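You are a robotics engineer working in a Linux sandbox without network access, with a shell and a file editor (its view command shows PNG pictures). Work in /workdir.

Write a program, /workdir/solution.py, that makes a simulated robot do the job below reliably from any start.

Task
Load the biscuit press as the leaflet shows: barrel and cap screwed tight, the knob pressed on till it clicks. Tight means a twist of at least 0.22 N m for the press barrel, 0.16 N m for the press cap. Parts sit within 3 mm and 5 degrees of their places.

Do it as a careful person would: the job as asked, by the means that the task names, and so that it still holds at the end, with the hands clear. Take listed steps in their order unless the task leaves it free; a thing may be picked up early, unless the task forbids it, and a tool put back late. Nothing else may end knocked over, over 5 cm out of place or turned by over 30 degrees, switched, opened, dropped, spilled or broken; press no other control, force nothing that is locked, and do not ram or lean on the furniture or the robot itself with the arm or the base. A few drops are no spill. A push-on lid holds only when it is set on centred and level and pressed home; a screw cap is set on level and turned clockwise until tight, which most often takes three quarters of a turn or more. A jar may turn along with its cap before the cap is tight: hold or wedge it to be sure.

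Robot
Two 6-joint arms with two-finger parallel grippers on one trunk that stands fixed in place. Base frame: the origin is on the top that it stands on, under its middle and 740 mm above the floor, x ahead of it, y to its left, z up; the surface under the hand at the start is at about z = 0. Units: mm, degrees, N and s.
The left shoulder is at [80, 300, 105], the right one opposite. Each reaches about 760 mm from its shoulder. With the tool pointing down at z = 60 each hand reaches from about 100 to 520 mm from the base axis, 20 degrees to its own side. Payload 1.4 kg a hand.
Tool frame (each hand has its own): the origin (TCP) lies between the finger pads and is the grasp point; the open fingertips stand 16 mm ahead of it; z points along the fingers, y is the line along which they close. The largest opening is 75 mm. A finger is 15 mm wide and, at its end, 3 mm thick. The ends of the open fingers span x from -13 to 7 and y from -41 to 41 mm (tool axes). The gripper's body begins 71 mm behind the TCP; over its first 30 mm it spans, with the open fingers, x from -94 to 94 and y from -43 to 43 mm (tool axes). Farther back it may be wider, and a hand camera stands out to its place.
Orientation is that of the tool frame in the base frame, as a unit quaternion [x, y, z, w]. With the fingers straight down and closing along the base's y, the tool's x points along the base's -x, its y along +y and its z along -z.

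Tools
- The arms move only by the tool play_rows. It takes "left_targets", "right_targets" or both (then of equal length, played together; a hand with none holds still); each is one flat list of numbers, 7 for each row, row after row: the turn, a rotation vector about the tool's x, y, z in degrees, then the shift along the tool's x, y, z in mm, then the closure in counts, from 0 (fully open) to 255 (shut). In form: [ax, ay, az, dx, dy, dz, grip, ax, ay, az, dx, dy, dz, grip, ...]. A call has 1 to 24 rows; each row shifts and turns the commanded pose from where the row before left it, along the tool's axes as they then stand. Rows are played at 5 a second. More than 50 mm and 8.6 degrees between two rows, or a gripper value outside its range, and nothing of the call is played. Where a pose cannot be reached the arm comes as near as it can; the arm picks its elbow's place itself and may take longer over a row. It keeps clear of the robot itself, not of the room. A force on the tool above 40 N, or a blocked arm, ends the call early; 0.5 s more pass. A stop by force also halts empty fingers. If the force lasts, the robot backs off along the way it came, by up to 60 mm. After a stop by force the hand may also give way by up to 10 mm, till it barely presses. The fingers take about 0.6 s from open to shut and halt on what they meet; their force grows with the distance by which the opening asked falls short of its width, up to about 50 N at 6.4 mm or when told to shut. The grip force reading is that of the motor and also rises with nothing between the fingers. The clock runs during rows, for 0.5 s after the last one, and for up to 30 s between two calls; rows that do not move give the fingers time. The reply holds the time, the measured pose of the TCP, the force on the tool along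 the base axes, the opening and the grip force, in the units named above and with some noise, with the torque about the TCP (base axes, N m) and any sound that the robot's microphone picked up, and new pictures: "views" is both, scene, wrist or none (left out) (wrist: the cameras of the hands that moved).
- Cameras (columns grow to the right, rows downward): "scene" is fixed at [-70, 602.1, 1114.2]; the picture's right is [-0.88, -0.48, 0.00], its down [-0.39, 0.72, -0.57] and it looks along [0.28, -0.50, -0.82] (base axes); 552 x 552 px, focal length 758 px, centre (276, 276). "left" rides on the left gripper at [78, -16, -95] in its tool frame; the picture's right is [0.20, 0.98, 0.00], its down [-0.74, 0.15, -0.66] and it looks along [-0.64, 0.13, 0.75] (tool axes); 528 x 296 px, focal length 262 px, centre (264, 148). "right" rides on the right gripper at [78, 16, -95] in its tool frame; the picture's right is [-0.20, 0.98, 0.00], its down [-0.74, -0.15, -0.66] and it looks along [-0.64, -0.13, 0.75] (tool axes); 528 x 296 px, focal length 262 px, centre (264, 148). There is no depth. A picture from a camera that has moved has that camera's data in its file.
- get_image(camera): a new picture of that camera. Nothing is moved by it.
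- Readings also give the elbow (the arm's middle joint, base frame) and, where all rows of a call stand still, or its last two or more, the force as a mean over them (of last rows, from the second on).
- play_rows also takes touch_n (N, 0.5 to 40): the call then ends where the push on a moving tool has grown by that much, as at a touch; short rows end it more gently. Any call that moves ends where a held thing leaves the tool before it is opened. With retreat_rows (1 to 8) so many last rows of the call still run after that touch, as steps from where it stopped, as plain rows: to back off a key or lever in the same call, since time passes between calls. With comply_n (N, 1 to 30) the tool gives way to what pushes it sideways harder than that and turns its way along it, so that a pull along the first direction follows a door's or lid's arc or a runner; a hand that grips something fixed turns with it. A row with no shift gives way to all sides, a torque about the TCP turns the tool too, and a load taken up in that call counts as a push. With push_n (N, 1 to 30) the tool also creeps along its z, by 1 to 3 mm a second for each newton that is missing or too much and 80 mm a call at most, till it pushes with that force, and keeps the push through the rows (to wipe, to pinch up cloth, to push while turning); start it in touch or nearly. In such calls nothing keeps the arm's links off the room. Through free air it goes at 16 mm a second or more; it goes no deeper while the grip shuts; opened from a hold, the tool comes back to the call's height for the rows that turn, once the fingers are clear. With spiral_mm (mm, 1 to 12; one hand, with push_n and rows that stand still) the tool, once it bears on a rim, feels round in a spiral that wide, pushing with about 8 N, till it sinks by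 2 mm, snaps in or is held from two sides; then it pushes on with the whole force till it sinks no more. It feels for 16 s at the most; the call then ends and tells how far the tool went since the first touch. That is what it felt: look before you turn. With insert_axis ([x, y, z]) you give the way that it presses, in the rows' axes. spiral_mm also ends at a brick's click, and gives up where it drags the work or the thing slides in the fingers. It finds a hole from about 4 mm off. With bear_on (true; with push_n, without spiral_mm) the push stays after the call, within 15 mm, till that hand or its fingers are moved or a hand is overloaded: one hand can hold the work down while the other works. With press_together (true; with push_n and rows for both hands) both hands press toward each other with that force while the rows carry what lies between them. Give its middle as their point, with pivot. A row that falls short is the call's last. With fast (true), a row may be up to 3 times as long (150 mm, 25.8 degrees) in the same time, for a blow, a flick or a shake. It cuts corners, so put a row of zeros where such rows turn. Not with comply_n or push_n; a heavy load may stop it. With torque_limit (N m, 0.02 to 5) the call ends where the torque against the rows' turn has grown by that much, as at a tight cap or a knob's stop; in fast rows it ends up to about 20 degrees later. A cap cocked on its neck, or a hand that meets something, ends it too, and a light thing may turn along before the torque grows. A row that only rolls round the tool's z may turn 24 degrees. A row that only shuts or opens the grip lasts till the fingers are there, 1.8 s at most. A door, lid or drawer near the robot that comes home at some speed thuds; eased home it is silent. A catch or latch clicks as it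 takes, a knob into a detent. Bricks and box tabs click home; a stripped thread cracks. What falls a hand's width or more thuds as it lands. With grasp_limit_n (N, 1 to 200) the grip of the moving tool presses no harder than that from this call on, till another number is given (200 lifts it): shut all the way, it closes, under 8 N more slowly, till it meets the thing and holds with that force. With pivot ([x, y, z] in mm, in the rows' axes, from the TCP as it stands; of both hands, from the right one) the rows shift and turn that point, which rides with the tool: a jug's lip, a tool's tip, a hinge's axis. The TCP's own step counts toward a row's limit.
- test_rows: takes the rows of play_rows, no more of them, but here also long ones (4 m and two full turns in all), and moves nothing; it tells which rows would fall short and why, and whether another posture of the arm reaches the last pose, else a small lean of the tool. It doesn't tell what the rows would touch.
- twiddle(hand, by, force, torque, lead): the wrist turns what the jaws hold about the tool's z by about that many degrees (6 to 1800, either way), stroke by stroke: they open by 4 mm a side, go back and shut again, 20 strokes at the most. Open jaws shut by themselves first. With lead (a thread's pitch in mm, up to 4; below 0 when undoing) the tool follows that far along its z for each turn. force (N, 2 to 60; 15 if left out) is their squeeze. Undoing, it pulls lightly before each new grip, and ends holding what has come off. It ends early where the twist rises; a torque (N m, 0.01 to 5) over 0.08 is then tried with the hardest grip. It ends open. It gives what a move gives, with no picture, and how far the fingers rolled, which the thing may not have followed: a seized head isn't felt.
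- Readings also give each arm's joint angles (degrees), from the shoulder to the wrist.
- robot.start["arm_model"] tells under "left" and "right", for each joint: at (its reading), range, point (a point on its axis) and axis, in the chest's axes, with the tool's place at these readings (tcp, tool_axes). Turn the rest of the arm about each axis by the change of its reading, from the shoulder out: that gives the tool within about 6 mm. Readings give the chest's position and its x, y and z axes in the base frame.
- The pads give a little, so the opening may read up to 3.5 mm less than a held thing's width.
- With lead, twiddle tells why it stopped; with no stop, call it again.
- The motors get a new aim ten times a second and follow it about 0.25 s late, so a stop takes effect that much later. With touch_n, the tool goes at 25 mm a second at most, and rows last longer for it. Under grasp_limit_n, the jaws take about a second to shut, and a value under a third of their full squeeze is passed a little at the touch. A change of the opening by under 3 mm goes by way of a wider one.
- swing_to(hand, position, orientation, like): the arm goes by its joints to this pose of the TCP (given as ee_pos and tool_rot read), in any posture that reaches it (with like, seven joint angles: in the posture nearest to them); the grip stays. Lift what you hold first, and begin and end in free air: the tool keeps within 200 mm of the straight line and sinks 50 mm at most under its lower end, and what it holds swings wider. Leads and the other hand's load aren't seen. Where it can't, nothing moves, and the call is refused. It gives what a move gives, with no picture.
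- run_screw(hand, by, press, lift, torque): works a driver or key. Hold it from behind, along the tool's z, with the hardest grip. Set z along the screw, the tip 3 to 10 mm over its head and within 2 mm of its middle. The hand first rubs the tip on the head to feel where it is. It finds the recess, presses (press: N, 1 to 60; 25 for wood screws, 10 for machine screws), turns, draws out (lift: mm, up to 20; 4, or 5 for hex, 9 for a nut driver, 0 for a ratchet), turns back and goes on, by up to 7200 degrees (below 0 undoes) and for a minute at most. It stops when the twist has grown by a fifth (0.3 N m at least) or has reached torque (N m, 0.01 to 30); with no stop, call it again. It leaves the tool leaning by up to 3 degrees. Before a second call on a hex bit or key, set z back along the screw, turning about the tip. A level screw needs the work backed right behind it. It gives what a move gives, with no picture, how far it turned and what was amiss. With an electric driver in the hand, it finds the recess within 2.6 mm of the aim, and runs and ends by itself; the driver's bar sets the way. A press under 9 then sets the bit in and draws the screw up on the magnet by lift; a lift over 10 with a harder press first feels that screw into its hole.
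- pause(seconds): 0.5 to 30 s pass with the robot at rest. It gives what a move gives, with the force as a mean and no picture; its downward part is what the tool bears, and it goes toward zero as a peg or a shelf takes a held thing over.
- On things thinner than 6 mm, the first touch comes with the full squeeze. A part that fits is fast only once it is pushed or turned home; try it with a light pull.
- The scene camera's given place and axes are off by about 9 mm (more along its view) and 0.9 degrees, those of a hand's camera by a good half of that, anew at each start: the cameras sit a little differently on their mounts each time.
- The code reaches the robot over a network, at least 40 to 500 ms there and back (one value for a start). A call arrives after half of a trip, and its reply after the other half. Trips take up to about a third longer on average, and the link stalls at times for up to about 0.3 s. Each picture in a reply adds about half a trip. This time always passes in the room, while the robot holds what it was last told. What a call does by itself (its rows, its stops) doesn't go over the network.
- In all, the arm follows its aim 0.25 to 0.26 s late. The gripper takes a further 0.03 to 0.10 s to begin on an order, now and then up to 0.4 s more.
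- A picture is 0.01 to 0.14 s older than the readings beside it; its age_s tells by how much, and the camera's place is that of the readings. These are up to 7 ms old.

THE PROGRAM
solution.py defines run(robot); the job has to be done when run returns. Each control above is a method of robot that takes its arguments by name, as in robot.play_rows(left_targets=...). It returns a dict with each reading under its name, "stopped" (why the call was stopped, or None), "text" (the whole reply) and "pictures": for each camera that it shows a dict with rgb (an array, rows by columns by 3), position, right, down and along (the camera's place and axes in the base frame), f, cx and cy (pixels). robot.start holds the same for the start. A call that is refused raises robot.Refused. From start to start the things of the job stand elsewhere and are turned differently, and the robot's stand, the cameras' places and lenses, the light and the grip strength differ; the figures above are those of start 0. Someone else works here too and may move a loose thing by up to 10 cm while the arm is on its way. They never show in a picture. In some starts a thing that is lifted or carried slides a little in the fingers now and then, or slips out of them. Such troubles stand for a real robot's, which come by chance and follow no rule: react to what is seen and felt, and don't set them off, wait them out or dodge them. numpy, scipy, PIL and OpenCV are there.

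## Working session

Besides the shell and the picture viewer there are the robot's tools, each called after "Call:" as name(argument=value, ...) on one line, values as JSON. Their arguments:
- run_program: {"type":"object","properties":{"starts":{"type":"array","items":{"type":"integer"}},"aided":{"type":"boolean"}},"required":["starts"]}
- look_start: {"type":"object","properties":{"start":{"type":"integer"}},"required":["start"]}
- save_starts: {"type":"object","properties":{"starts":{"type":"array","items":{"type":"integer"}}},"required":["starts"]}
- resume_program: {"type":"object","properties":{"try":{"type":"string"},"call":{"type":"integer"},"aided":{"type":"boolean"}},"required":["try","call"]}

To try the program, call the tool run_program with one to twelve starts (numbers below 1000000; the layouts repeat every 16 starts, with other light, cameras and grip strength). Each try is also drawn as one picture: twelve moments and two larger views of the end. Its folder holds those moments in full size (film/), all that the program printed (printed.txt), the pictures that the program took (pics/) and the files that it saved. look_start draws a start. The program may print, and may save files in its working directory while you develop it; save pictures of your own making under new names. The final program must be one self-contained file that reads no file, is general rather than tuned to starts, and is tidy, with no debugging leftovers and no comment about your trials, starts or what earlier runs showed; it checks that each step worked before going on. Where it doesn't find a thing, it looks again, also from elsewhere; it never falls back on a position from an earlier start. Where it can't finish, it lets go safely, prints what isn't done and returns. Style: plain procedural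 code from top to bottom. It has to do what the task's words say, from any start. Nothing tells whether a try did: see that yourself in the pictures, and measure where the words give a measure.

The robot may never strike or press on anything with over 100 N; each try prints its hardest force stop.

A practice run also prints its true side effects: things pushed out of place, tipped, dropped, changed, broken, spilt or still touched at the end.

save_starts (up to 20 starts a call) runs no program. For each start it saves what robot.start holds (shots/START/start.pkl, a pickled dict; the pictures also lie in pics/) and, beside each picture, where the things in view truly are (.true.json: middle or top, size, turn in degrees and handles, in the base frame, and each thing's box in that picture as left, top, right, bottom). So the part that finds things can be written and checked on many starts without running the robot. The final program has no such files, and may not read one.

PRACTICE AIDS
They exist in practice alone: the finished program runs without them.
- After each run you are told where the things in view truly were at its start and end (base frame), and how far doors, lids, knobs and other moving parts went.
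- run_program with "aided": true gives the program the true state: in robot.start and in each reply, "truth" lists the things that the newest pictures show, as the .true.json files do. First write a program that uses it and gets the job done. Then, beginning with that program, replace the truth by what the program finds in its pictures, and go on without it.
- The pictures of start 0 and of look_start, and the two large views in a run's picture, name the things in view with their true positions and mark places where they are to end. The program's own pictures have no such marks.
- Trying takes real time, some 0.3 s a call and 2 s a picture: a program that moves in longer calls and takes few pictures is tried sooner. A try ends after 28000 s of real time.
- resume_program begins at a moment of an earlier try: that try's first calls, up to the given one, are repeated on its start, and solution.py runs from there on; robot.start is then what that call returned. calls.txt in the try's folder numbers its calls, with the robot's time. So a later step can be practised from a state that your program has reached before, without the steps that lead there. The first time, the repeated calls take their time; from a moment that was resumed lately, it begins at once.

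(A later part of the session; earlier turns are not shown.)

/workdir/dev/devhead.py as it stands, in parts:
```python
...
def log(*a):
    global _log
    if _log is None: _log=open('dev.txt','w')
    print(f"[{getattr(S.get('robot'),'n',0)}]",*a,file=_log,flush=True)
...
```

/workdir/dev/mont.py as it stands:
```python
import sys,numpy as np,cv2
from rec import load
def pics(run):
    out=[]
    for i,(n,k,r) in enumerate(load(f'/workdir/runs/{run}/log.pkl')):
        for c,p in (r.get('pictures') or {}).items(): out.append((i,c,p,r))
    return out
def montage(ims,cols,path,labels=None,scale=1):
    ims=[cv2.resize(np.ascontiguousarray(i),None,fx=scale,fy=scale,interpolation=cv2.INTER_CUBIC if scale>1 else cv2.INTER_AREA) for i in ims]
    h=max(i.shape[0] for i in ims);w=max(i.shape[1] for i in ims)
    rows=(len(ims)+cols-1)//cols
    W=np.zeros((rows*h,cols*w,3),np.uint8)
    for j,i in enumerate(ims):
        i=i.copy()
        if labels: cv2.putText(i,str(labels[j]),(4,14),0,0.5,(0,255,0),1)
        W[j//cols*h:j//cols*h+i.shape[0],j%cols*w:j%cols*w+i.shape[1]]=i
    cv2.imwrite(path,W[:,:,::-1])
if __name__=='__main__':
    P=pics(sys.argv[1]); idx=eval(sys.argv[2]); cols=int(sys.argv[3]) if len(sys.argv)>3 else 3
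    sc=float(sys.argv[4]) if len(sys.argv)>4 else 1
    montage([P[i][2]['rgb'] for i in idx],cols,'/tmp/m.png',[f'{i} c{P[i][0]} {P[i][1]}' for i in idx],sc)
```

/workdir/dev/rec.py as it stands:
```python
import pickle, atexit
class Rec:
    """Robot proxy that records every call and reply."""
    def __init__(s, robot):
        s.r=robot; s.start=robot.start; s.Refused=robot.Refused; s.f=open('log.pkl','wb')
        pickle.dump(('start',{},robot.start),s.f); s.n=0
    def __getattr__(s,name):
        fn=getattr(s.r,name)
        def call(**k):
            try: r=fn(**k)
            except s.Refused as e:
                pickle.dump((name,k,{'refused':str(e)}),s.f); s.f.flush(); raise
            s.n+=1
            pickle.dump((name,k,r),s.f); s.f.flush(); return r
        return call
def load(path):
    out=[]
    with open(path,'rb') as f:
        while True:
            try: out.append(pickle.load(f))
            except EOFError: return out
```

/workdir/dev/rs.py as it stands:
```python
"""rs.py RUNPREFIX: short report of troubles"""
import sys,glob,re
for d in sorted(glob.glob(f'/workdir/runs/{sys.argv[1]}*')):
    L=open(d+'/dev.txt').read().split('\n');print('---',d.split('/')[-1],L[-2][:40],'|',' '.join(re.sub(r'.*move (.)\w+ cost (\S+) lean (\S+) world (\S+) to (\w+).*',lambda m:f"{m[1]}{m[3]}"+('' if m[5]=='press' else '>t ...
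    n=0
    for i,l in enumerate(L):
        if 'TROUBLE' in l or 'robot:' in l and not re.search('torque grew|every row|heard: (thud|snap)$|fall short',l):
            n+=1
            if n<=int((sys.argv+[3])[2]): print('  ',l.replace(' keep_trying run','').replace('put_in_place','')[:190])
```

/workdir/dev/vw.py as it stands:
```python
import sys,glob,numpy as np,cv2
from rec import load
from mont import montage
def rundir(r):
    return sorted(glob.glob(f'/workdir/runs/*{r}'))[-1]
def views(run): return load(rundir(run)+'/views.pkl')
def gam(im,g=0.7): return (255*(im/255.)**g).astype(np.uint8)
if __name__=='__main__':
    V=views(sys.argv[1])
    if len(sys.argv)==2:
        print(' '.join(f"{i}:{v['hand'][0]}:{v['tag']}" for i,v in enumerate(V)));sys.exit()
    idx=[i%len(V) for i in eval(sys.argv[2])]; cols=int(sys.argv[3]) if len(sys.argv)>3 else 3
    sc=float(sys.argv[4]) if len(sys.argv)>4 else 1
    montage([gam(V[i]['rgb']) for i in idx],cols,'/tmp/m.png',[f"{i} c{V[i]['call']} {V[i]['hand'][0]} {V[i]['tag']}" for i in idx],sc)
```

Call:
run_program(starts=[102,103,104,105,106,107,108,109,110,111,112,113], aided=true)

```text
start 102: the program ran to its end; ended at 1259 s after 604 calls; force stops 0; side effects: none; picture: runs/052_start102/film.png
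truly, at the start (base frame, mm): press foot ring middle [228.0, 14.0, 15.0], turned -39.0 degrees; star disc middle [233.0, 206.0, 31.0], turned -91.0 degrees; plain dough roll middle [142.0, 215.0, 15.0], turned 155.0 degrees; cocoa dough roll middle [261.0, 118.0, 15.0], turned -139.0 degrees; press plunger middle [158.0, -137.0, 53.0], turned 52.0 degrees; press barrel middle [293.0, -247.0, 55.0], turned 165.0 degrees; press cap middle [372.0, 26.0, 12.0], turned 31.0 degrees; plunger knob middle [324.0, -8.0, 13.0], turned -122.0 degrees; dough board middle [301.0, 205.0, 15.0], turned -91.0 degrees; biscuit press leaflet middle [554.0, 146.0, 133.0], turned -90.0 degrees; press parts board middle [305.0, -140.0, 9.0], turned -90.0 degrees; apple juice pipette middle [330.0, 530.0, 37.0], turned -90.0 degrees; grape juice pipette middle [286.0, 529.0, 37.0], turned -90.0 degrees; pipette rack middle [265.0, 530.0, 15.0], turned -90.0 degrees; four cup tin middle [265.0, 675.0, 14.0], turned -90.0 degrees; cake feeding leaflet middle [514.0, 725.0, 133.0], turned -90.0 degrees
truly, at the end (base frame, mm): press foot ring middle [194.0, 57.0, 15.0], turned -82.0 degrees; star disc middle [194.0, 58.0, 17.0], turned 142.0 degrees; plain dough roll middle [194.0, 57.0, 33.0], turned -140.0 degrees; cocoa dough roll middle [194.0, 58.0, 63.0], turned -168.0 degrees; press plunger middle [194.0, 56.0, 130.0], turned 61.0 degrees; press barrel middle [194.0, 57.0, 73.0], turned -176.0 degrees; press cap middle [194.0, 57.0, 128.0], turned 63.0 degrees; plunger knob middle [194.0, 56.0, 182.0], turned 177.0 degrees; grape juice pipette middle [242.0, 531.0, 37.0], turned -90.0 degrees; grape juice pipette middle [286.0, 529.0, 37.0], turned -90.0 degrees; apple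 juice pipette middle [198.0, 529.0, 37.0], turned -90.0 degrees; apple juice pipette middle [330.0, 530.0, 37.0], turned -90.0 degrees; dough board middle [301.0, 205.0, 15.0], turned -91.0 degrees; pipette rack middle [265.0, 530.0, 15.0], turned -90.0 degrees; press parts board middle [305.0, -140.0, 9.0], turned -90.0 degrees; biscuit press leaflet middle [554.0, 146.0, 133.0], turned -90.0 degrees
Trying again, for the disc slipped out of the fingers
Trying again, for the left arm has no free way
The left hand is not clear yet, for the left arm has no free way
Trying again, for the knob slipped out of the fingers
The press is loaded.

start 103: the program ran to its end; ended at 810 s after 504 calls; force stops 0; side effects: none; picture: runs/052_start103/film.png
truly, at the start (base frame, mm): press foot ring middle [280.0, 19.0, 15.0], turned 151.0 degrees; star disc middle [281.0, 180.0, 31.0], turned -80.0 degrees; plain dough roll middle [491.0, 162.0, 21.0], turned 88.0 degrees; cocoa dough roll middle [382.0, 39.0, 15.0], turned 168.0 degrees; press plunger middle [306.0, -191.0, 71.0], turned -42.0 degrees; press barrel middle [442.0, 10.0, 26.0], turned -21.0 degrees; press cap middle [215.0, -187.0, 12.0], turned -31.0 degrees; plunger knob middle [357.0, -86.0, 31.0], turned -180.0 degrees; dough board middle [348.0, 192.0, 15.0], turned -80.0 degrees; press parts board middle [355.0, -147.0, 9.0], turned -89.0 degrees; apple juice pipette middle [380.0, 530.0, 37.0], turned -90.0 degrees; grape juice pipette middle [336.0, 529.0, 37.0], turned -90.0 degrees; grape juice pipette middle [292.0, 531.0, 37.0], turned -90.0 degrees; pipette rack middle [315.0, 530.0, 15.0], turned -90.0 degrees; biscuit press leaflet middle [610.0, 30.0, 133.0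], turned -90.0 degrees; four cup tin middle [315.0, 675.0, 14.0], turned -90.0 degrees
truly, at the end (base frame, mm): press foot ring middle [221.0, 58.0, 15.0], turned 41.0 degrees; star disc middle [221.0, 58.0, 17.0], turned -136.0 degrees; plain dough roll middle [223.0, 58.0, 33.0], turned -141.0 degrees; cocoa dough roll middle [222.0, 58.0, 63.0], turned 153.0 degrees; press plunger middle [221.0, 57.0, 130.0], turned 5.0 degrees; press barrel middle [221.0, 58.0, 73.0], turned 13.0 degrees; press cap middle [221.0, 58.0, 128.0], turned -80.0 degrees; plunger knob middle [221.0, 57.0, 182.0], turned -165.0 degrees; apple juice pipette middle [248.0, 529.0, 37.0], turned -90.0 degrees; grape juice pipette middle [292.0, 531.0, 37.0], turned -90.0 degrees; grape juice pipette middle [336.0, 529.0, 37.0], turned -90.0 degrees; apple juice pipette middle [380.0, 530.0, 37.0], turned -90.0 degrees; pipette rack middle [315.0, 530.0, 15.0], turned -90.0 degrees; dough board middle [348.0, 192.0, 15.0], turned -80.0 degrees; press parts board middle [355.0, -147.0, 9.0], turned -89.0 degrees; four cup tin middle [315.0, 675.0, 14.0], turned -90.0 degrees
The press is loaded.

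start 104: the program ran to its end; ended at 965 s after 593 calls; force stops 0; side effects: none; picture: runs/052_start104/film.png
truly, at the start (base frame, mm): press foot ring middle [315.0, -121.0, 15.0], turned 92.0 degrees; star disc middle [295.0, 88.0, 31.0], turned -100.0 degrees; plain dough roll middle [360.0, 76.0, 33.0], turned -83.0 degrees; cocoa dough roll middle [462.0, -145.0, 15.0], turned -15.0 degrees; press plunger middle [442.0, -391.0, 53.0], turned -8.0 degrees; press barrel middle [305.0, -430.0, 26.0], turned 170.0 degrees; press cap middle [259.0, -222.0, 25.0], turned -104.0 degrees; plunger knob middle [371.0, -11.0, 16.0], turned 39.0 degrees; press parts board middle [360.0, -287.0, 9.0], turned -100.0 degrees; apple juice pipette middle [380.0, 430.0, 37.0], turned -90.0 degrees; grape juice pipette middle [336.0, 429.0, 37.0], turned -90.0 degrees; pipette rack middle [315.0, 430.0, 15.0], turned -90.0 degrees; dough board middle [362.0, 75.0, 15.0], turned -100.0 degrees; four cup tin middle [315.0, 575.0, 14.0], turned -90.0 degrees; biscuit press leaflet middle [612.0, -22.0, 133.0], turned -90.0 degrees; cake feeding leaflet middle [564.0, 625.0, 133.0], turned -90.0 degrees
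truly, at the end (base frame, mm): press foot ring middle [194.0, -47.0, 15.0], turned 113.0 degrees; star disc middle [193.0, -47.0, 17.0], turned -169.0 degrees; plain dough roll middle [195.0, -48.0, 33.0], turned -70.0 degrees; cocoa dough roll middle [195.0, -45.0, 63.0], turned 19.0 degrees; press plunger middle [195.0, -46.0, 130.0], turned 56.0 degrees; press barrel middle [194.0, -47.0, 73.0], turned -95.0 degrees; press cap middle [194.0, -47.0, 128.0], turned -153.0 degrees; plunger knob middle [195.0, -46.0, 182.0], turned -48.0 degrees; press parts board middle [360.0, -287.0, 9.0], turned -100.0 degrees; dough board middle [362.0, 75.0, 15.0], turned -100.0 degrees
The press is loaded.

start 105: the program ran to its end; ended at 858 s after 546 calls; force stops 0; side effects: none; picture: runs/052_start105/film.png
truly, at the start (base frame, mm): press foot ring middle [334.0, 67.0, 15.0], turned -80.0 degrees; star disc middle [286.0, 238.0, 31.0], turned -94.0 degrees; plain dough roll middle [389.0, -78.0, 15.0], turned -153.0 degrees; cocoa dough roll middle [429.0, -146.0, 33.0], turned 146.0 degrees; press plunger middle [228.0, 74.0, 53.0], turned -62.0 degrees; press barrel middle [255.0, -36.0, 55.0], turned -76.0 degrees; press cap middle [454.0, -242.0, 22.0], turned -153.0 degrees; plunger knob middle [473.0, 141.0, 16.0], turned 80.0 degrees; dough board middle [354.0, 234.0, 15.0], turned -94.0 degrees; press parts board middle [362.0, -177.0, 9.0], turned -75.0 degrees; pipette rack middle [315.0, 530.0, 15.0], turned -90.0 degrees; biscuit press leaflet middle [619.0, 24.0, 133.0], turned -87.0 degrees
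truly, at the end (base frame, mm): press foot ring middle [152.0, -61.0, 15.0], turned -120.0 degrees; press plunger middle [152.0, -60.0, 130.0], turned -60.0 degrees; press barrel middle [152.0, -61.0, 73.0], turned -107.0 degrees; press cap middle [152.0, -61.0, 128.0], turned -6.0 degrees; plunger knob middle [152.0, -60.0, 182.0], turned 51.0 degrees; dough board middle [354.0, 234.0, 15.0], turned -94.0 degrees; press parts board middle [362.0, -177.0, 9.0], turned -75.0 degrees
The press is loaded.

start 106: the program ran to its end; ended at 847 s after 500 calls; force stops 0; side effects: none; picture: runs/052_start106/film.png
truly, at the start (base frame, mm): press foot ring middle [329.0, 139.0, 15.0], turned -25.0 degrees; star disc middle [300.0, 332.0, 31.0], turned -84.0 degrees; plain dough roll middle [462.0, 205.0, 15.0], turned 92.0 degrees; cocoa dough roll middle [208.0, 65.0, 15.0], turned -138.0 degrees; press plunger middle [266.0, -112.0, 71.0], turned 177.0 degrees; press barrel middle [447.0, -218.0, 26.0], turned 176.0 degrees; press cap middle [331.0, -33.0, 30.0], turned 38.0 degrees; plunger knob middle [460.0, 344.0, 31.0], turned -145.0 degrees; dough board middle [368.0, 339.0, 15.0], turned -84.0 degrees; press parts board middle [371.0, -62.0, 9.0], turned -98.0 degrees; biscuit press leaflet middle [621.0, 122.0, 133.0], turned -89.0 degrees; apple juice pipette middle [380.0, 630.0, 37.0], turned -90.0 degrees; grape juice pipette middle [336.0, 629.0, 37.0], turned -90.0 degrees; grape juice pipette middle [292.0, 631.0, 37.0], turned -90.0 degrees; pipette rack middle [315.0, 630.0, 15.0], turned -90.0 degrees
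truly, at the end (base frame, mm): press plunger middle [164.0, -58.0, 130.0], turned -159.0 degrees; press cap middle [164.0, -59.0, 128.0], turned 53.0 degrees; plunger knob middle [164.0, -58.0, 182.0], turned 138.0 degrees; dough board middle [368.0, 339.0, 15.0], turned -84.0 degrees; apple juice pipette middle [248.0, 629.0, 37.0], turned -90.0 degrees; grape juice pipette middle [292.0, 631.0, 37.0], turned -90.0 degrees; grape juice pipette middle [336.0, 629.0, 37.0], turned -90.0 degrees; apple juice pipette middle [380.0, 630.0, 37.0], turned -90.0 degrees; pipette rack middle [315.0, 630.0, 15.0], turned -90.0 degrees; press parts board middle [371.0, -62.0, 9.0], turned -98.0 degrees
The press is loaded.

start 107: the program ran to its end; ended at 840 s after 491 calls; force stops 0; side effects: none; picture: runs/052_start107/film.png
truly, at the start (base frame, mm): press foot ring middle [428.0, 74.0, 15.0], turned 176.0 degrees; star disc middle [287.0, 250.0, 31.0], turned -90.0 degrees; plain dough roll middle [349.0, 354.0, 15.0], turned -114.0 degrees; cocoa dough roll middle [208.0, 166.0, 15.0], turned 160.0 degrees; press barrel middle [391.0, -69.0, 73.0], turned -161.0 degrees; press cap middle [312.0, 53.0, 12.0], turned 46.0 degrees; plunger knob middle [304.0, 134.0, 13.0], turned -68.0 degrees; dough board middle [355.0, 250.0, 15.0], turned -90.0 degrees; press parts board middle [358.0, -103.0, 9.0], turned -71.0 degrees; apple juice pipette middle [380.0, 580.0, 37.0], turned -90.0 degrees; grape juice pipette middle [336.0, 579.0, 37.0], turned -90.0 degrees; biscuit press leaflet middle [619.0, 80.0, 133.0], turned -93.0 degrees; grape juice pipette middle [292.0, 581.0, 37.0], turned -90.0 degrees; pipette rack middle [315.0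, 580.0, 15.0], turned -90.0 degrees; four cup tin middle [315.0, 725.0, 14.0], turned -90.0 degrees
truly, at the end (base frame, mm): cocoa dough roll middle [181.0, 54.0, 63.0], turned 163.0 degrees; press plunger middle [180.0, 53.0, 130.0], turned 26.0 degrees; press barrel middle [180.0, 53.0, 73.0], turned -177.0 degrees; press cap middle [180.0, 53.0, 128.0], turned 23.0 degrees; plunger knob middle [180.0, 53.0, 182.0], turned -94.0 degrees; dough board middle [355.0, 250.0, 15.0], turned -90.0 degrees; apple juice pipette middle [248.0, 579.0, 37.0], turned -90.0 degrees; grape juice pipette middle [292.0, 581.0, 37.0], turned -90.0 degrees; grape juice pipette middle [336.0, 579.0, 37.0], turned -90.0 degrees; apple juice pipette middle [380.0, 580.0, 37.0], turned -90.0 degrees; pipette rack middle [315.0, 580.0, 15.0], turned -90.0 degrees; press parts board middle [358.0, -103.0, 9.0], turned -71.0 degrees
The press is loaded.

start 108: the program ran to its end; ended at 945 s after 532 calls; force stops 0; side effects: none; picture: runs/052_start108/film.png
truly, at the start (base frame, mm): press foot ring middle [315.0, 47.0, 15.0], turned 80.0 degrees; star disc middle [247.0, 236.0, 31.0], turned -79.0 degrees; plain dough roll middle [452.0, 289.0, 21.0], turned -99.0 degrees; cocoa dough roll middle [417.0, -127.0, 33.0], turned 39.0 degrees; press plunger middle [160.0, -75.0, 53.0], turned -51.0 degrees; press barrel middle [179.0, 28.0, 55.0], turned -92.0 degrees; press cap middle [382.0, -226.0, 22.0], turned -175.0 degrees; plunger knob middle [260.0, 148.0, 13.0], turned 180.0 degrees; dough board middle [313.0, 249.0, 15.0], turned -79.0 degrees; press parts board middle [322.0, -129.0, 9.0], turned -96.0 degrees; biscuit press leaflet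 middle [570.0, 83.0, 133.0], turned -92.0 degrees; apple juice pipette middle [330.0, 580.0, 37.0], turned -90.0 degrees; grape juice pipette middle [286.0, 579.0, 37.0], turned -90.0 degrees; pipette rack middle [265.0, 580.0, 15.0], turned -90.0 degrees; grape juice pipette middle [242.0, 581.0, 37.0], turned -90.0 degrees; apple juice pipette middle [198.0, 579.0, 37.0], turned -90.0 degrees
truly, at the end (base frame, mm): press plunger middle [302.0, 60.0, 130.0], turned -28.0 degrees; press cap middle [303.0, 60.0, 128.0], turned -43.0 degrees; plunger knob middle [302.0, 60.0, 182.0], turned -142.0 degrees; dough board middle [313.0, 249.0, 15.0], turned -79.0 degrees; grape juice pipette middle [242.0, 581.0, 37.0], turned -90.0 degrees; grape juice pipette middle [286.0, 579.0, 37.0], turned -90.0 degrees; apple juice pipette middle [198.0, 579.0, 37.0], turned -90.0 degrees; apple juice pipette middle [330.0, 580.0, 37.0], turned -90.0 degrees; pipette rack middle [265.0, 580.0, 15.0], turned -90.0 degrees; press parts board middle [322.0, -129.0, 9.0], turned -96.0 degrees
The press is loaded.

start 109: the program ran to its end; ended at 888 s after 530 calls; force stops 0; side effects: none; picture: runs/052_start109/film.png
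truly, at the start (base frame, mm): press foot ring middle [414.0, 84.0, 15.0], turned 92.0 degrees; star disc middle [285.0, 275.0, 31.0], turned -87.0 degrees; plain dough roll middle [218.0, 127.0, 15.0], turned 69.0 degrees; press plunger middle [191.0, 4.0, 53.0], turned 54.0 degrees; press barrel middle [194.0, -71.0, 55.0], turned 170.0 degrees; press cap middle [381.0, -197.0, 12.0], turned -62.0 degrees; plunger knob middle [378.0, 318.0, 31.0], turned 145.0 degrees; dough board middle [353.0, 278.0, 15.0], turned -87.0 degrees; press parts board middle [355.0, -90.0, 9.0], turned -90.0 degrees; apple juice pipette middle [380.0, 580.0, 37.0], turned -90.0 degrees; grape juice pipette middle [336.0, 579.0, 37.0], turned -90.0 degrees; biscuit press leaflet middle [610.0, 80.0, 133.0], turned -90.0 degrees; pipette rack middle [315.0, 580.0, 15.0], turned -90.0 degrees; four cup tin middle [315.0, 725.0, 14.0], turned -90.0 degrees
truly, at the end (base frame, mm): press foot ring middle [151.0, 91.0, 15.0], turned -16.0 degrees; press plunger middle [151.0, 91.0, 130.0], turned 59.0 degrees; press cap middle [151.0, 91.0, 128.0], turned -41.0 degrees; plunger knob middle [151.0, 91.0, 182.0], turned 87.0 degrees; dough board middle [353.0, 278.0, 15.0], turned -87.0 degrees; apple juice pipette middle [248.0, 579.0, 37.0], turned -90.0 degrees; grape juice pipette middle [292.0, 581.0, 37.0], turned -90.0 degrees; grape juice pipette middle [336.0, 579.0, 37.0], turned -90.0 degrees; apple juice pipette middle [380.0, 580.0, 37.0], turned -90.0 degrees; pipette rack middle [315.0, 580.0, 15.0], turned -90.0 degrees; press parts board middle [355.0, -90.0, 9.0], turned -90.0 degrees
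The press is loaded.

start 110: the program ran to its end; ended at 991 s after 603 calls; force stops 0; side effects: none; picture: runs/052_start110/film.png
truly, at the start (base frame, mm): press foot ring middle [184.0, -11.0, 15.0], turned -83.0 degrees; star disc middle [249.0, 201.0, 31.0], turned -59.0 degrees; plain dough roll middle [378.0, -41.0, 15.0], turned 125.0 degrees; cocoa dough roll middle [153.0, 79.0, 15.0], turned -174.0 degrees; press plunger middle [138.0, -104.0, 53.0], turned 2.0 degrees; press barrel middle [338.0, -247.0, 55.0], turned 152.0 degrees; press cap middle [194.0, -192.0, 24.0], turned -7.0 degrees; plunger knob middle [220.0, 320.0, 13.0], turned 144.0 degrees; dough board middle [307.0, 236.0, 15.0], turned -59.0 degrees; press parts board middle [305.0, -140.0, 9.0], turned -90.0 degrees; biscuit press leaflet middle [583.0, 124.0, 133.0], turned -90.0 degrees; apple juice pipette middle [330.0, 530.0, 37.0], turned -90.0 degrees; grape juice pipette middle [286.0, 529.0, 37.0], turned -90.0 degrees; pipette rack middle [265.0, 530.0, 15.0], turned -90.0 degrees; four cup tin middle [265.0, 675.0, 14.0], turned -90.0 degrees; cake feeding leaflet middle [514.0, 725.0, 133.0], turned -90.0 degrees
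truly, at the end (base frame, mm): press foot ring middle [220.0, -11.0, 15.0], turned -116.0 degrees; star disc middle [220.0, -11.0, 17.0], turned 169.0 degrees; plain dough roll middle [219.0, -12.0, 33.0], turned 121.0 degrees; cocoa dough roll middle [219.0, -12.0, 63.0], turned 150.0 degrees; press plunger middle [220.0, -10.0, 130.0], turned 9.0 degrees; press barrel middle [220.0, -11.0, 73.0], turned 158.0 degrees; press cap middle [220.0, -11.0, 128.0], turned 56.0 degrees; plunger knob middle [220.0, -10.0, 182.0], turned -20.0 degrees; grape juice pipette middle [242.0, 531.0, 37.0], turned -90.0 degrees; grape juice pipette middle [286.0, 529.0, 37.0], turned -90.0 degrees; apple juice pipette middle [198.0, 529.0, 37.0], turned -90.0 degrees; dough board middle [307.0, 236.0, 15.0], turned -59.0 degrees; apple juice pipette middle [330.0, 530.0, 37.0], turned -90.0 degrees; pipette rack middle [265.0, 530.0, 15.0], turned -90.0 degrees; press parts board middle [305.0, -140.0, 9.0], turned -90.0 degrees; four cup tin middle [265.0, 675.0, 14.0], turned -90.0 degrees
The press is loaded.

start 111: the program ran to its end; ended at 1123 s after 556 calls; force stops 0; side effects: none; picture: runs/052_start111/film.png
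truly, at the start (base frame, mm): press foot ring middle [307.0, 73.0, 15.0], turned 94.0 degrees; star disc middle [187.0, 250.0, 31.0], turned -90.0 degrees; plain dough roll middle [356.0, 351.0, 15.0], turned 134.0 degrees; cocoa dough roll middle [100.0, -27.0, 15.0], turned 123.0 degrees; press plunger middle [214.0, -162.0, 71.0], turned 30.0 degrees; press barrel middle [361.0, -129.0, 73.0], turned -54.0 degrees; press cap middle [123.0, 65.0, 12.0], turned 119.0 degrees; plunger knob middle [193.0, 110.0, 13.0], turned -160.0 degrees; dough board middle [255.0, 250.0, 15.0], turned -90.0 degrees; press parts board middle [256.0, -129.0, 9.0], turned -88.0 degrees; biscuit press leaflet middle [519.0, 19.0, 133.0], turned -88.0 degrees; pipette rack middle [215.0, 580.0, 15.0], turned -90.0 degrees
truly, at the end (base frame, mm): press foot ring middle [283.0, 53.0, 15.0], turned 25.0 degrees; star disc middle [283.0, 53.0, 17.0], turned 139.0 degrees; plain dough roll middle [284.0, 52.0, 33.0], turned 48.0 degrees; cocoa dough roll middle [282.0, 52.0, 63.0], turned 14.0 degrees; press plunger middle [282.0, 53.0, 130.0], turned 45.0 degrees; press barrel middle [283.0, 53.0, 73.0], turned -93.0 degrees; press cap middle [283.0, 53.0, 128.0], turned 55.0 degrees; plunger knob middle [282.0, 53.0, 182.0], turned -68.0 degrees; dough board middle [255.0, 250.0, 15.0], turned -90.0 degrees; pipette rack middle [215.0, 580.0, 15.0], turned -90.0 degrees; press parts board middle [256.0, -129.0, 9.0], turned -88.0 degrees; biscuit press leaflet middle [519.0, 19.0, 133.0], turned -88.0 degrees; four cup tin middle [215.0, 725.0, 14.0], turned -90.0 degrees
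The press is loaded.

start 112: the program ran to its end; ended at 956 s after 604 calls; force stops 0; side effects: none; picture: runs/052_start112/film.png
truly, at the start (base frame, mm): press foot ring middle [340.0, 52.0, 15.0], turned -86.0 degrees; star disc middle [307.0, 194.0, 31.0], turned -90.0 degrees; plain dough roll middle [377.0, 298.0, 15.0], turned -104.0 degrees; cocoa dough roll middle [223.0, 49.0, 15.0], turned 54.0 degrees; press plunger middle [397.0, -160.0, 71.0], turned 151.0 degrees; press barrel middle [245.0, -30.0, 55.0], turned 64.0 degrees; press cap middle [266.0, -245.0, 25.0], turned 173.0 degrees; plunger knob middle [285.0, 279.0, 13.0], turned 89.0 degrees; dough board middle [375.0, 194.0, 15.0], turned -90.0 degrees; press parts board middle [359.0, -174.0, 9.0], turned -76.0 degrees; apple juice pipette middle [380.0, 530.0, 37.0], turned -90.0 degrees; grape juice pipette middle [336.0, 529.0, 37.0], turned -90.0 degrees; pipette rack middle [315.0, 530.0, 15.0], turned -90.0 degrees; biscuit press leaflet middle [622.0, 22.0, 133.0], turned -91.0 degrees; four cup tin middle [315.0, 675.0, 14.0], turned -90.0 degrees
truly, at the end (base frame, mm): press foot ring middle [139.0, -63.0, 15.0], turned -74.0 degrees; plain dough roll middle [139.0, -63.0, 33.0], turned -152.0 degrees; cocoa dough roll middle [139.0, -63.0, 63.0], turned 15.0 degrees; press plunger middle [139.0, -62.0, 130.0], turned -179.0 degrees; press barrel middle [139.0, -63.0, 73.0], turned -2.0 degrees; press cap middle [139.0, -63.0, 128.0], turned -166.0 degrees; plunger knob middle [139.0, -62.0, 182.0], turned 160.0 degrees; apple juice pipette middle [248.0, 529.0, 37.0], turned -90.0 degrees; grape juice pipette middle [292.0, 531.0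, 37.0], turned -90.0 degrees; grape juice pipette middle [336.0, 529.0, 37.0], turned -90.0 degrees; apple juice pipette middle [380.0, 530.0, 37.0], turned -90.0 degrees; pipette rack middle [315.0, 530.0, 15.0], turned -90.0 degrees; dough board middle [375.0, 194.0, 15.0], turned -90.0 degrees; press parts board middle [359.0, -174.0, 9.0], turned -76.0 degrees; four cup tin middle [315.0, 675.0, 14.0], turned -90.0 degrees
Trying again, for the ring is not where it was
Trying again, for a pose is out of the left arm's reach
The press is loaded.

start 113: the program ran to its end; ended at 1974 s after 1069 calls; force stops 0; side effects: none; picture: runs/052_start113/film.png
truly, at the start (base frame, mm): press foot ring middle [221.0, -108.0, 15.0], turned 98.0 degrees; star disc middle [231.0, 102.0, 31.0], turned -91.0 degrees; plain dough roll middle [224.0, 4.0, 15.0], turned -71.0 degrees; cocoa dough roll middle [288.0, 207.0, 15.0], turned -81.0 degrees; press plunger middle [366.0, -337.0, 53.0], turned -108.0 degrees; press barrel middle [316.0, -129.0, 55.0], turned -5.0 degrees; press cap middle [373.0, -27.0, 12.0], turned 8.0 degrees; plunger knob middle [396.0, -130.0, 13.0], turned 65.0 degrees; press parts board middle [305.0, -240.0, 9.0], turned -90.0 degrees; apple juice pipette middle [330.0, 430.0, 37.0], turned -90.0 degrees; pipette rack middle [265.0, 430.0, 15.0], turned -90.0 degrees; dough board middle [299.0, 101.0, 15.0], turned -91.0 degrees; biscuit press leaflet middle [563.0, -44.0, 133.0], turned -90.0 degrees; cake feeding leaflet middle [514.0, 625.0, 133.0], turned -90.0 degrees
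truly, at the end (base frame, mm): press foot ring middle [158.0, -74.0, 15.0], turned 47.0 degrees; plain dough roll middle [157.0, -73.0, 33.0], turned -91.0 degrees; cocoa dough roll middle [160.0, -74.0, 63.0], turned -44.0 degrees; press plunger middle [158.0, -74.0, 130.0], turned -177.0 degrees; press barrel middle [158.0, -74.0, 73.0], turned -7.0 degrees; press cap middle [158.0, -74.0, 128.0], turned -44.0 degrees; plunger knob middle [158.0, -74.0, 182.0], turned 16.0 degrees; press parts board middle [305.0, -240.0, 9.0], turned -90.0 degrees; dough board middle [299.0, 101.0, 15.0], turned -91.0 degrees
Trying again, for the plunger slipped out of the fingers
Trying again, for the plunger does not get to its place
Trying again, for the plunger does not get to its place
Trying again, for the plunger does not get to its place
The press is loaded.
```

```bash
cd /workdir/dev; cat > tr.py <<'E'
"""tr.py RUNPREFIX: last true height and offset of each part (aided runs)"""
import sys,glob,numpy as np
from vw import load
for d in sorted(glob.glob(f'/workdir/runs/{sys.argv[1]}*')):
    last={}
    for n,k,r in load(d+'/log.pkl'):
        T={t['name']:t for t in r.get('truth',[])}
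        for nm,t in T.items():
            if 'press foot ring' in T and t.get('middle') is not None: last[nm]=(t['middle'][2],np.hypot(*(np.array(t['middle'])-T['press foot ring']['middle'])[:2]))
    print(d[-8:],' '.join(f"{k.split()[0 if 'roll' in k else -1]} {v[0]:.0f}/{v[1]:.0f}" for k,v in last.items() if 'board' not in k and 'leaflet' not in k and v[1]<150))
E
python3 - <<'E'
from vw import load
L=load('/workdir/runs/052_start105/log.pkl');print([ (n,r.get('truth')[:1]) for n,k,r in L if n=='get_image'][40])
E
python3 tr.py 052; python3 rs.py 052 6
```

```text
('get_image', [{'name': 'press foot ring', 'centre': [150.0, -64.0, 15.0], 'size': [82.0, 82.0, 30.0], 'yaw': -110.0, 'tilt': 0, 'foot_top_z': [0.0, 30.0]}])
start102 
start103 
start104 
start105 
start106 
start107 
start108 
start109 
start110 
start111 
start112 
start113 
--- 052_start102 [604] END t=1258 real=1585 | l-0>t l-0 l-0 r20 l-20 r20 l30 r30 r-135>t r50 r30
   [88]    robot: stopped in row 1 (left hand): the held thing left the tool; the commanded pose is now the measured one
   [88] TROUBLE the disc slipped out of the fingers < check_hold play try_travel travel bring insert  fit 0.49
   [318] TROUBLE the left arm has no free way < travel park go_to_look look_around locate  fit 0.18
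   [318] TROUBLE the left arm has no free way < travel park clear_arms recover fit 0.18
   [545]    robot: heard: thud / stopped in row 24 (right hand): the held thing left the tool; the commanded pose is now the measured one
   [545] TROUBLE the knob slipped out of the fingers < check_hold play try_travel travel bring insert  fit 0.41
--- 052_start103 [504] END t=810 real=1238 | l-0>t l-0 l-60 l-50 l20 r30 l30 r30
--- 052_start104 [593] END t=965 real=1360 | r-0>t l10 r90>t r-40 r20 r20 r30 l20 r-45
--- 052_start105 [546] END t=858 real=1254 | l10>t l10 l20 l20 l30 l30 r30 l70
--- 052_start106 [500] END t=846 real=1213 | l10>t l10 r50 l20 r20 r30 r30 l30
--- 052_start107 [491] END t=840 real=1193 | l10>t l-0 r20 l20 r20 l30 l20 l20
--- 052_start108 [532] END t=945 real=1289 | l10>t l-0 r20 l-50 l30 l30 r30 l30
--- 052_start109 [530] END t=888 real=1307 | l10>t l-0 r20 r20 r20 r30 r30 l30
--- 052_start110 [603] END t=991 real=1372 | l10>t l-0 r20 l20 r30 l30 l45 r-135>t r50
--- 052_start111 [556] END t=1123 real=1466 | l-0>t l-0 r20 l20 r40 l20 r30 r-135>t r50
--- 052_start112 [604] END t=956 real=1374 | l10>t r10>t l10 l20 l20 l20 r30 l50 l30 l30
   [41] TROUBLE the ring is not where it was < see_again take  fit 0.04
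   [540] TROUBLE a pose is out of the left arm's reach < aim_for move line_up go_in insert  fit 0.56
--- 052_start113 [1069] END t=1974 real=2107 | r-0>t l10 r20 l20 r30 r30 r100>t l-60 l30 r-135>t r60
   [325]    robot: stopped in row 12 (right hand): the held thing left the tool; the commanded pose is now the measured one
   [325] TROUBLE the plunger slipped out of the fingers < check_hold play try_travel travel bring insert  fit 0.39
   [463] TROUBLE the plunger does not get to its place <  fit 0.17
   [616] TROUBLE the plunger does not get to its place <  fit 0.30
   [755] TROUBLE the plunger does not get to its place <  fit 0.28
```

```bash
cd /workdir/dev; sed -i "s/'middle'/'centre'/g" tr.py; python3 tr.py 052;  grep -v "every row" ../runs/052_start113/dev.txt | cut -c1-165 | awk '/^\[325\]/{f=1} f' | grep -v anyhow | head -48
```

```text
start102 ring 15/0 disc 17/1 plain 33/0 cocoa 63/1 plunger 130/1 barrel 73/0 cap 128/0 knob 182/1
start103 ring 15/0 disc 17/0 plain 33/2 cocoa 63/1 plunger 130/1 barrel 73/0 cap 128/0 knob 182/1
start104 ring 15/0 disc 17/1 plain 33/1 cocoa 63/2 plunger 130/1 barrel 73/0 cap 128/0 knob 182/1
start105 ring 15/0 disc 17/1 plain 33/1 cocoa 63/2 plunger 130/1 barrel 73/0 cap 128/0 knob 182/1
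start106 ring 15/0 disc 17/1 plain 33/2 cocoa 63/2 plunger 130/1 barrel 73/0 cap 128/0 knob 182/1
start107 ring 15/0 disc 17/1 plain 33/2 cocoa 63/1 barrel 73/0 cap 128/0 knob 182/0 plunger 130/0
start108 ring 15/0 disc 17/1 plain 33/1 cocoa 63/1 plunger 130/1 barrel 73/0 cap 128/0 knob 182/1
start109 ring 15/0 disc 17/2 plain 33/1 plunger 130/0 barrel 73/0 cap 128/0 knob 182/0 cocoa 63/1
start110 ring 15/0 disc 17/0 plain 33/1 cocoa 63/1 plunger 130/1 barrel 73/0 cap 128/0 knob 182/1
start111 ring 15/0 disc 17/0 plain 33/1 cocoa 63/1 plunger 130/1 barrel 73/0 cap 128/0 knob 182/1
start112 ring 15/0 disc 17/2 plain 33/0 cocoa 63/0 plunger 130/1 barrel 73/0 cap 128/0 knob 182/1
start113 ring 15/0 disc 17/1 plain 33/1 cocoa 63/2 plunger 130/0 barrel 73/0 cap 128/0 knob 182/0
[325]    robot: stopped in row 12 (right hand): the held thing left the tool; the commanded pose is now the measured one
[325] TROUBLE the plunger slipped out of the fingers < check_hold play try_travel travel bring insert put_in_place keep_trying run fit 0.39
[333]   best_fits ['80r', '81r'] ring [159.8 -76.8  -0.1] tilt 0.1@-13 fit 0.56 | next [(180, 0.06)]
[333] ===== put plunger t=549 real=867
[340]   best_fits ['82r', '83r'] plunger [ 289.5 -149.5   23.3] tilt 99.0@89 fit 0.02 | next [(99, np.float64(0.02)), (99, np.float64(0.02))]
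[340]   best_fits ['82r', '83r'] plunger [ 449.  -153.5   23.3] tilt 99.0@86 fit 0.37 | next [(99, 0.21), (99, 0.2)]
[347]   best_fits ['84r', '85r'] plunger [ 449.7 -153.4   23.1] tilt 99.0@87 fit 0.47 | next [(99, np.float64(0.13)), (99, np.float64(0.12))]
[347]    shove plunger [ 449.7 -153.4   23.1] tilt 99.0@87 fit 0.47
[357]    again ['86l'] plunger fit 0.30 d [-0.3 -0.3 -0. ]
[369]   best_fits ['87r', '88r'] plunger [ 486.9 -216.2   23.2] tilt 99.0@135 fit 0.11 | next [(99, np.float64(0.1)), (99, np.float64(0.08))]
[369]   best_fits ['87r', '88r'] plunger [ 449.9 -155.7   23.1] tilt 99.0@87 fit 0.42 | next [(99, np.float64(0.16)), (99, np.float64(0.16))]
[376]   best_fits ['89r', '90r'] plunger [ 449.1 -155.9   23.2] tilt 99.1@85 fit 0.50 | next [(99, 0.16), (99, np.float64(0.15))]
[376]    shove plunger [ 449.1 -155.9   23.2] tilt 99.1@85 fit 0.50
[383]    again ['91l'] plunger fit 0.32 d [ 3.3 -0.5 -0.1]
[396]   best_fits ['92r', '93r'] plunger [ 453.1 -198.    23. ] tilt 98.9@87 fit 0.28 | next [(99, np.float64(0.12)), (99, np.float64(0.11))]
[396]    shove plunger [ 450.6 -191.9   23.2] tilt 99.7@85 fit 0.49
[403]    again ['94l'] plunger fit 0.23 d [-0.3  0.1 -0. ]
[415]   best_fits ['95r', '96r'] plunger [ 469.6 -145.6   23.2] tilt 99.0@-89 fit 0.10 | next [(99, np.float64(0.07)), (99, np.float64(0.06))]
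[415]   best_fits ['95r', '96r'] plunger [ 451.6 -211.3   23.1] tilt 99.0@85 fit 0.47 | next [(99, np.float64(0.18)), (99, np.float64(0.16))]
[422]   best_fits ['97r', '98r'] plunger [ 452.  -211.4   23.3] tilt 99.1@88 fit 0.35 | next [(99, np.float64(0.13)), (99, np.float64(0.09))]
[422]    shove plunger [ 451.2 -211.4   23.8] tilt 100.1@85 fit 0.48
[431]    again ['99l'] plunger fit 0.21 d [-3.6  0.4 -0.1]
[445]   best_fits ['100r', '101r'] plunger [ 502.  -203.9   23.1] tilt 99.0@-179 fit 0.07 | next [(99, np.float64(0.06)), (99, np.float64(0.06))]
[445]   best_fits ['100r', '101r'] plunger [ 451.9 -212.8   23.2] tilt 99.1@85 fit 0.42 | next [(99, 0.24), (99, 0.22)]
[452]   best_fits ['102r', '103r'] plunger [ 452.2 -212.2   23.1] tilt 99.0@89 fit 0.36 | next [(99, 0.25), (99, np.float64(0.15))]
[452]    shove plunger [ 451.9 -211.3   22.4] tilt 94.3@87 fit 0.49
[459]    again ['104l'] plunger fit 0.16 d [-1.4  1.3 -0.1]
[463] TROUBLE the plunger does not get to its place < put_in_place keep_trying run fit 0.17
[472]   best_fits ['105r', '106r'] ring [159.8 -76.6  -0.2] tilt 0.2@-57 fit 0.51 | next [(180, 0.06)]
[472] ===== put plunger t=844 real=1154
[479]   best_fits ['107r', '108r'] plunger [ 435.7 -253.4   23.1] tilt 99.0@60 fit 0.06 | next [(99, np.float64(0.05)), (0, np.float64(0.05))]
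[479]   best_fits ['107r', '108r'] plunger [ 453.4 -233.    23.3] tilt 99.0@88 fit 0.33 | next [(99, np.float64(0.2)), (99, np.float64(0.14))]
[486]   best_fits ['109r', '110r'] plunger [ 452.9 -233.2   23.2] tilt 99.2@85 fit 0.52 | next [(99, np.float64(0.17)), (99, np.float64(0.16))]
[486]    shove plunger [ 452.9 -233.2   23.2] tilt 99.2@85 fit 0.52
[492]    again ['111l'] plunger fit 0.25 d [-1.2 -0.5 -0.1]
[506]   best_fits ['112r', '113r'] plunger [ 510.2 -232.9   23.2] tilt 99.0@-153 fit 0.07 | next [(99, np.float64(0.05)), (99, np.float64(0.04))]
[506]   best_fits ['112r', '113r'] plunger [ 454.2 -242.2   23.2] tilt 99.0@87 fit 0.39 | next [(99, np.float64(0.17)), (99, np.float64(0.15))]
[513]   best_fits ['114r', '115r'] plunger [ 454.2 -242.5   23.2] tilt 99.0@89 fit 0.33 | next [(99, np.float64(0.2)), (99, np.float64(0.15))]
[513]    shove plunger [ 453.8 -242.3   22.6] tilt 96.4@87 fit 0.49
[521]    again ['116l'] plunger fit 0.26 d [ 0.8 -0.6 -0.1]
[534]   best_fits ['117r', '118r'] plunger [ 452.6 -247.    -0. ] tilt 0.1@-153 fit 0.10 | next [(99, np.float64(0.08)), (99, np.float64(0.06))]
[534]   best_fits ['117r', '118r'] plunger [ 455.1 -257.3   23.4] tilt 99.1@85 fit 0.53 | next [(99, 0.24), (99, 0.22)]
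[541]   best_fits ['119r', '120r'] plunger [ 455.6 -257.3   23.2] tilt 99.1@86 fit 0.49 | next [(99, np.float64(0.18)), (99, np.float64(0.18))]
[541]    shove plunger [ 455.6 -257.3   23.2] tilt 99.1@86 fit 0.49
[551]    again ['121l'] plunger fit 0.25 d [-0.9 -0.2 -0.1]
[565]   best_fits ['122r', '123r'] plunger [ 524.2 -275.3   23.1] tilt 99.0@179 fit 0.07 | next [(99, np.float64(0.07)), (99, np.float64(0.07))]
[565]   best_fits ['122r', '123r'] plunger [ 459.7 -273.    23.5] tilt 99.2@88 fit 0.48 | next [(99, 0.26), (99, np.float64(0.21))]
[572]   best_fits ['124r', '125r'] plunger [ 459.8 -272.8   23.2] tilt 99.1@88 fit 0.51 | next [(99, 0.16), (99, np.float64(0.12))]
```

```bash
cd /workdir/dev; python3 vw.py 052_start113 "[84,85,86,91,94,99]" 3 0.75; grep -v "every row" ../runs/052_start113/dev.txt | cut -c1-165 | awk '/^\[572\]/{f=1} f' | grep "shove\|move\|=====" | head -30; ls ../runs/052_start113/S_*
```

```text
[572]    shove plunger [ 459.8 -272.8   23.2] tilt 99.1@88 fit 0.51
[603]    shove plunger [ 459.  -274.9   23.5] tilt 99.7@94 fit 0.58
[627] ===== put plunger t=1163 real=1442
[641]    shove plunger [ 456.3 -286.9   23.1] tilt 99.1@106 fit 0.51
[672]    shove plunger [ 441.4 -294.3   23.4] tilt 99.1@102 fit 0.50
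[687]    shove plunger [ 439.6 -250.    23.2] tilt 99.8@80 fit 0.42
[715]    shove plunger [ 440.6 -259.8   23.3] tilt 99.1@77 fit 0.55
[743]    shove plunger [ 445.6 -270.9   23.4] tilt 99.0@79 fit 0.53
[764] ===== put plunger t=1448 real=1628
[778]   move right cost 22.7 lean 100 world 1 to plunger [ 284.  -167.9   23.2] tilt 99.0@90 fit 0.00
[812]   move left cost 13.2 lean -60 world 39 to press
[860] ===== put cap t=1592 real=1739
[869]   move left cost 3.7 lean 30 world 30 to press
[919] ===== tighten cap t=1696 real=1848
[985] ===== put knob t=1820 real=1970
[999]   move right cost 24.2 lean -135 world 45 to knob [298.7 -82.7  20.5] tilt 95.0@-45 fit 0.00
[1029]   move right cost 10.3 lean 60 world 30 to press
../runs/052_start113/S_110.pkl
../runs/052_start113/S_150.pkl
../runs/052_start113/S_223.pkl
../runs/052_start113/S_263.pkl
../runs/052_start113/S_30.pkl
../runs/052_start113/S_302.pkl
../runs/052_start113/S_333.pkl
../runs/052_start113/S_472.pkl
../runs/052_start113/S_627.pkl
../runs/052_start113/S_69.pkl
../runs/052_start113/S_764.pkl
../runs/052_start113/S_860.pkl
../runs/052_start113/S_919.pkl
../runs/052_start113/S_985.pkl
```

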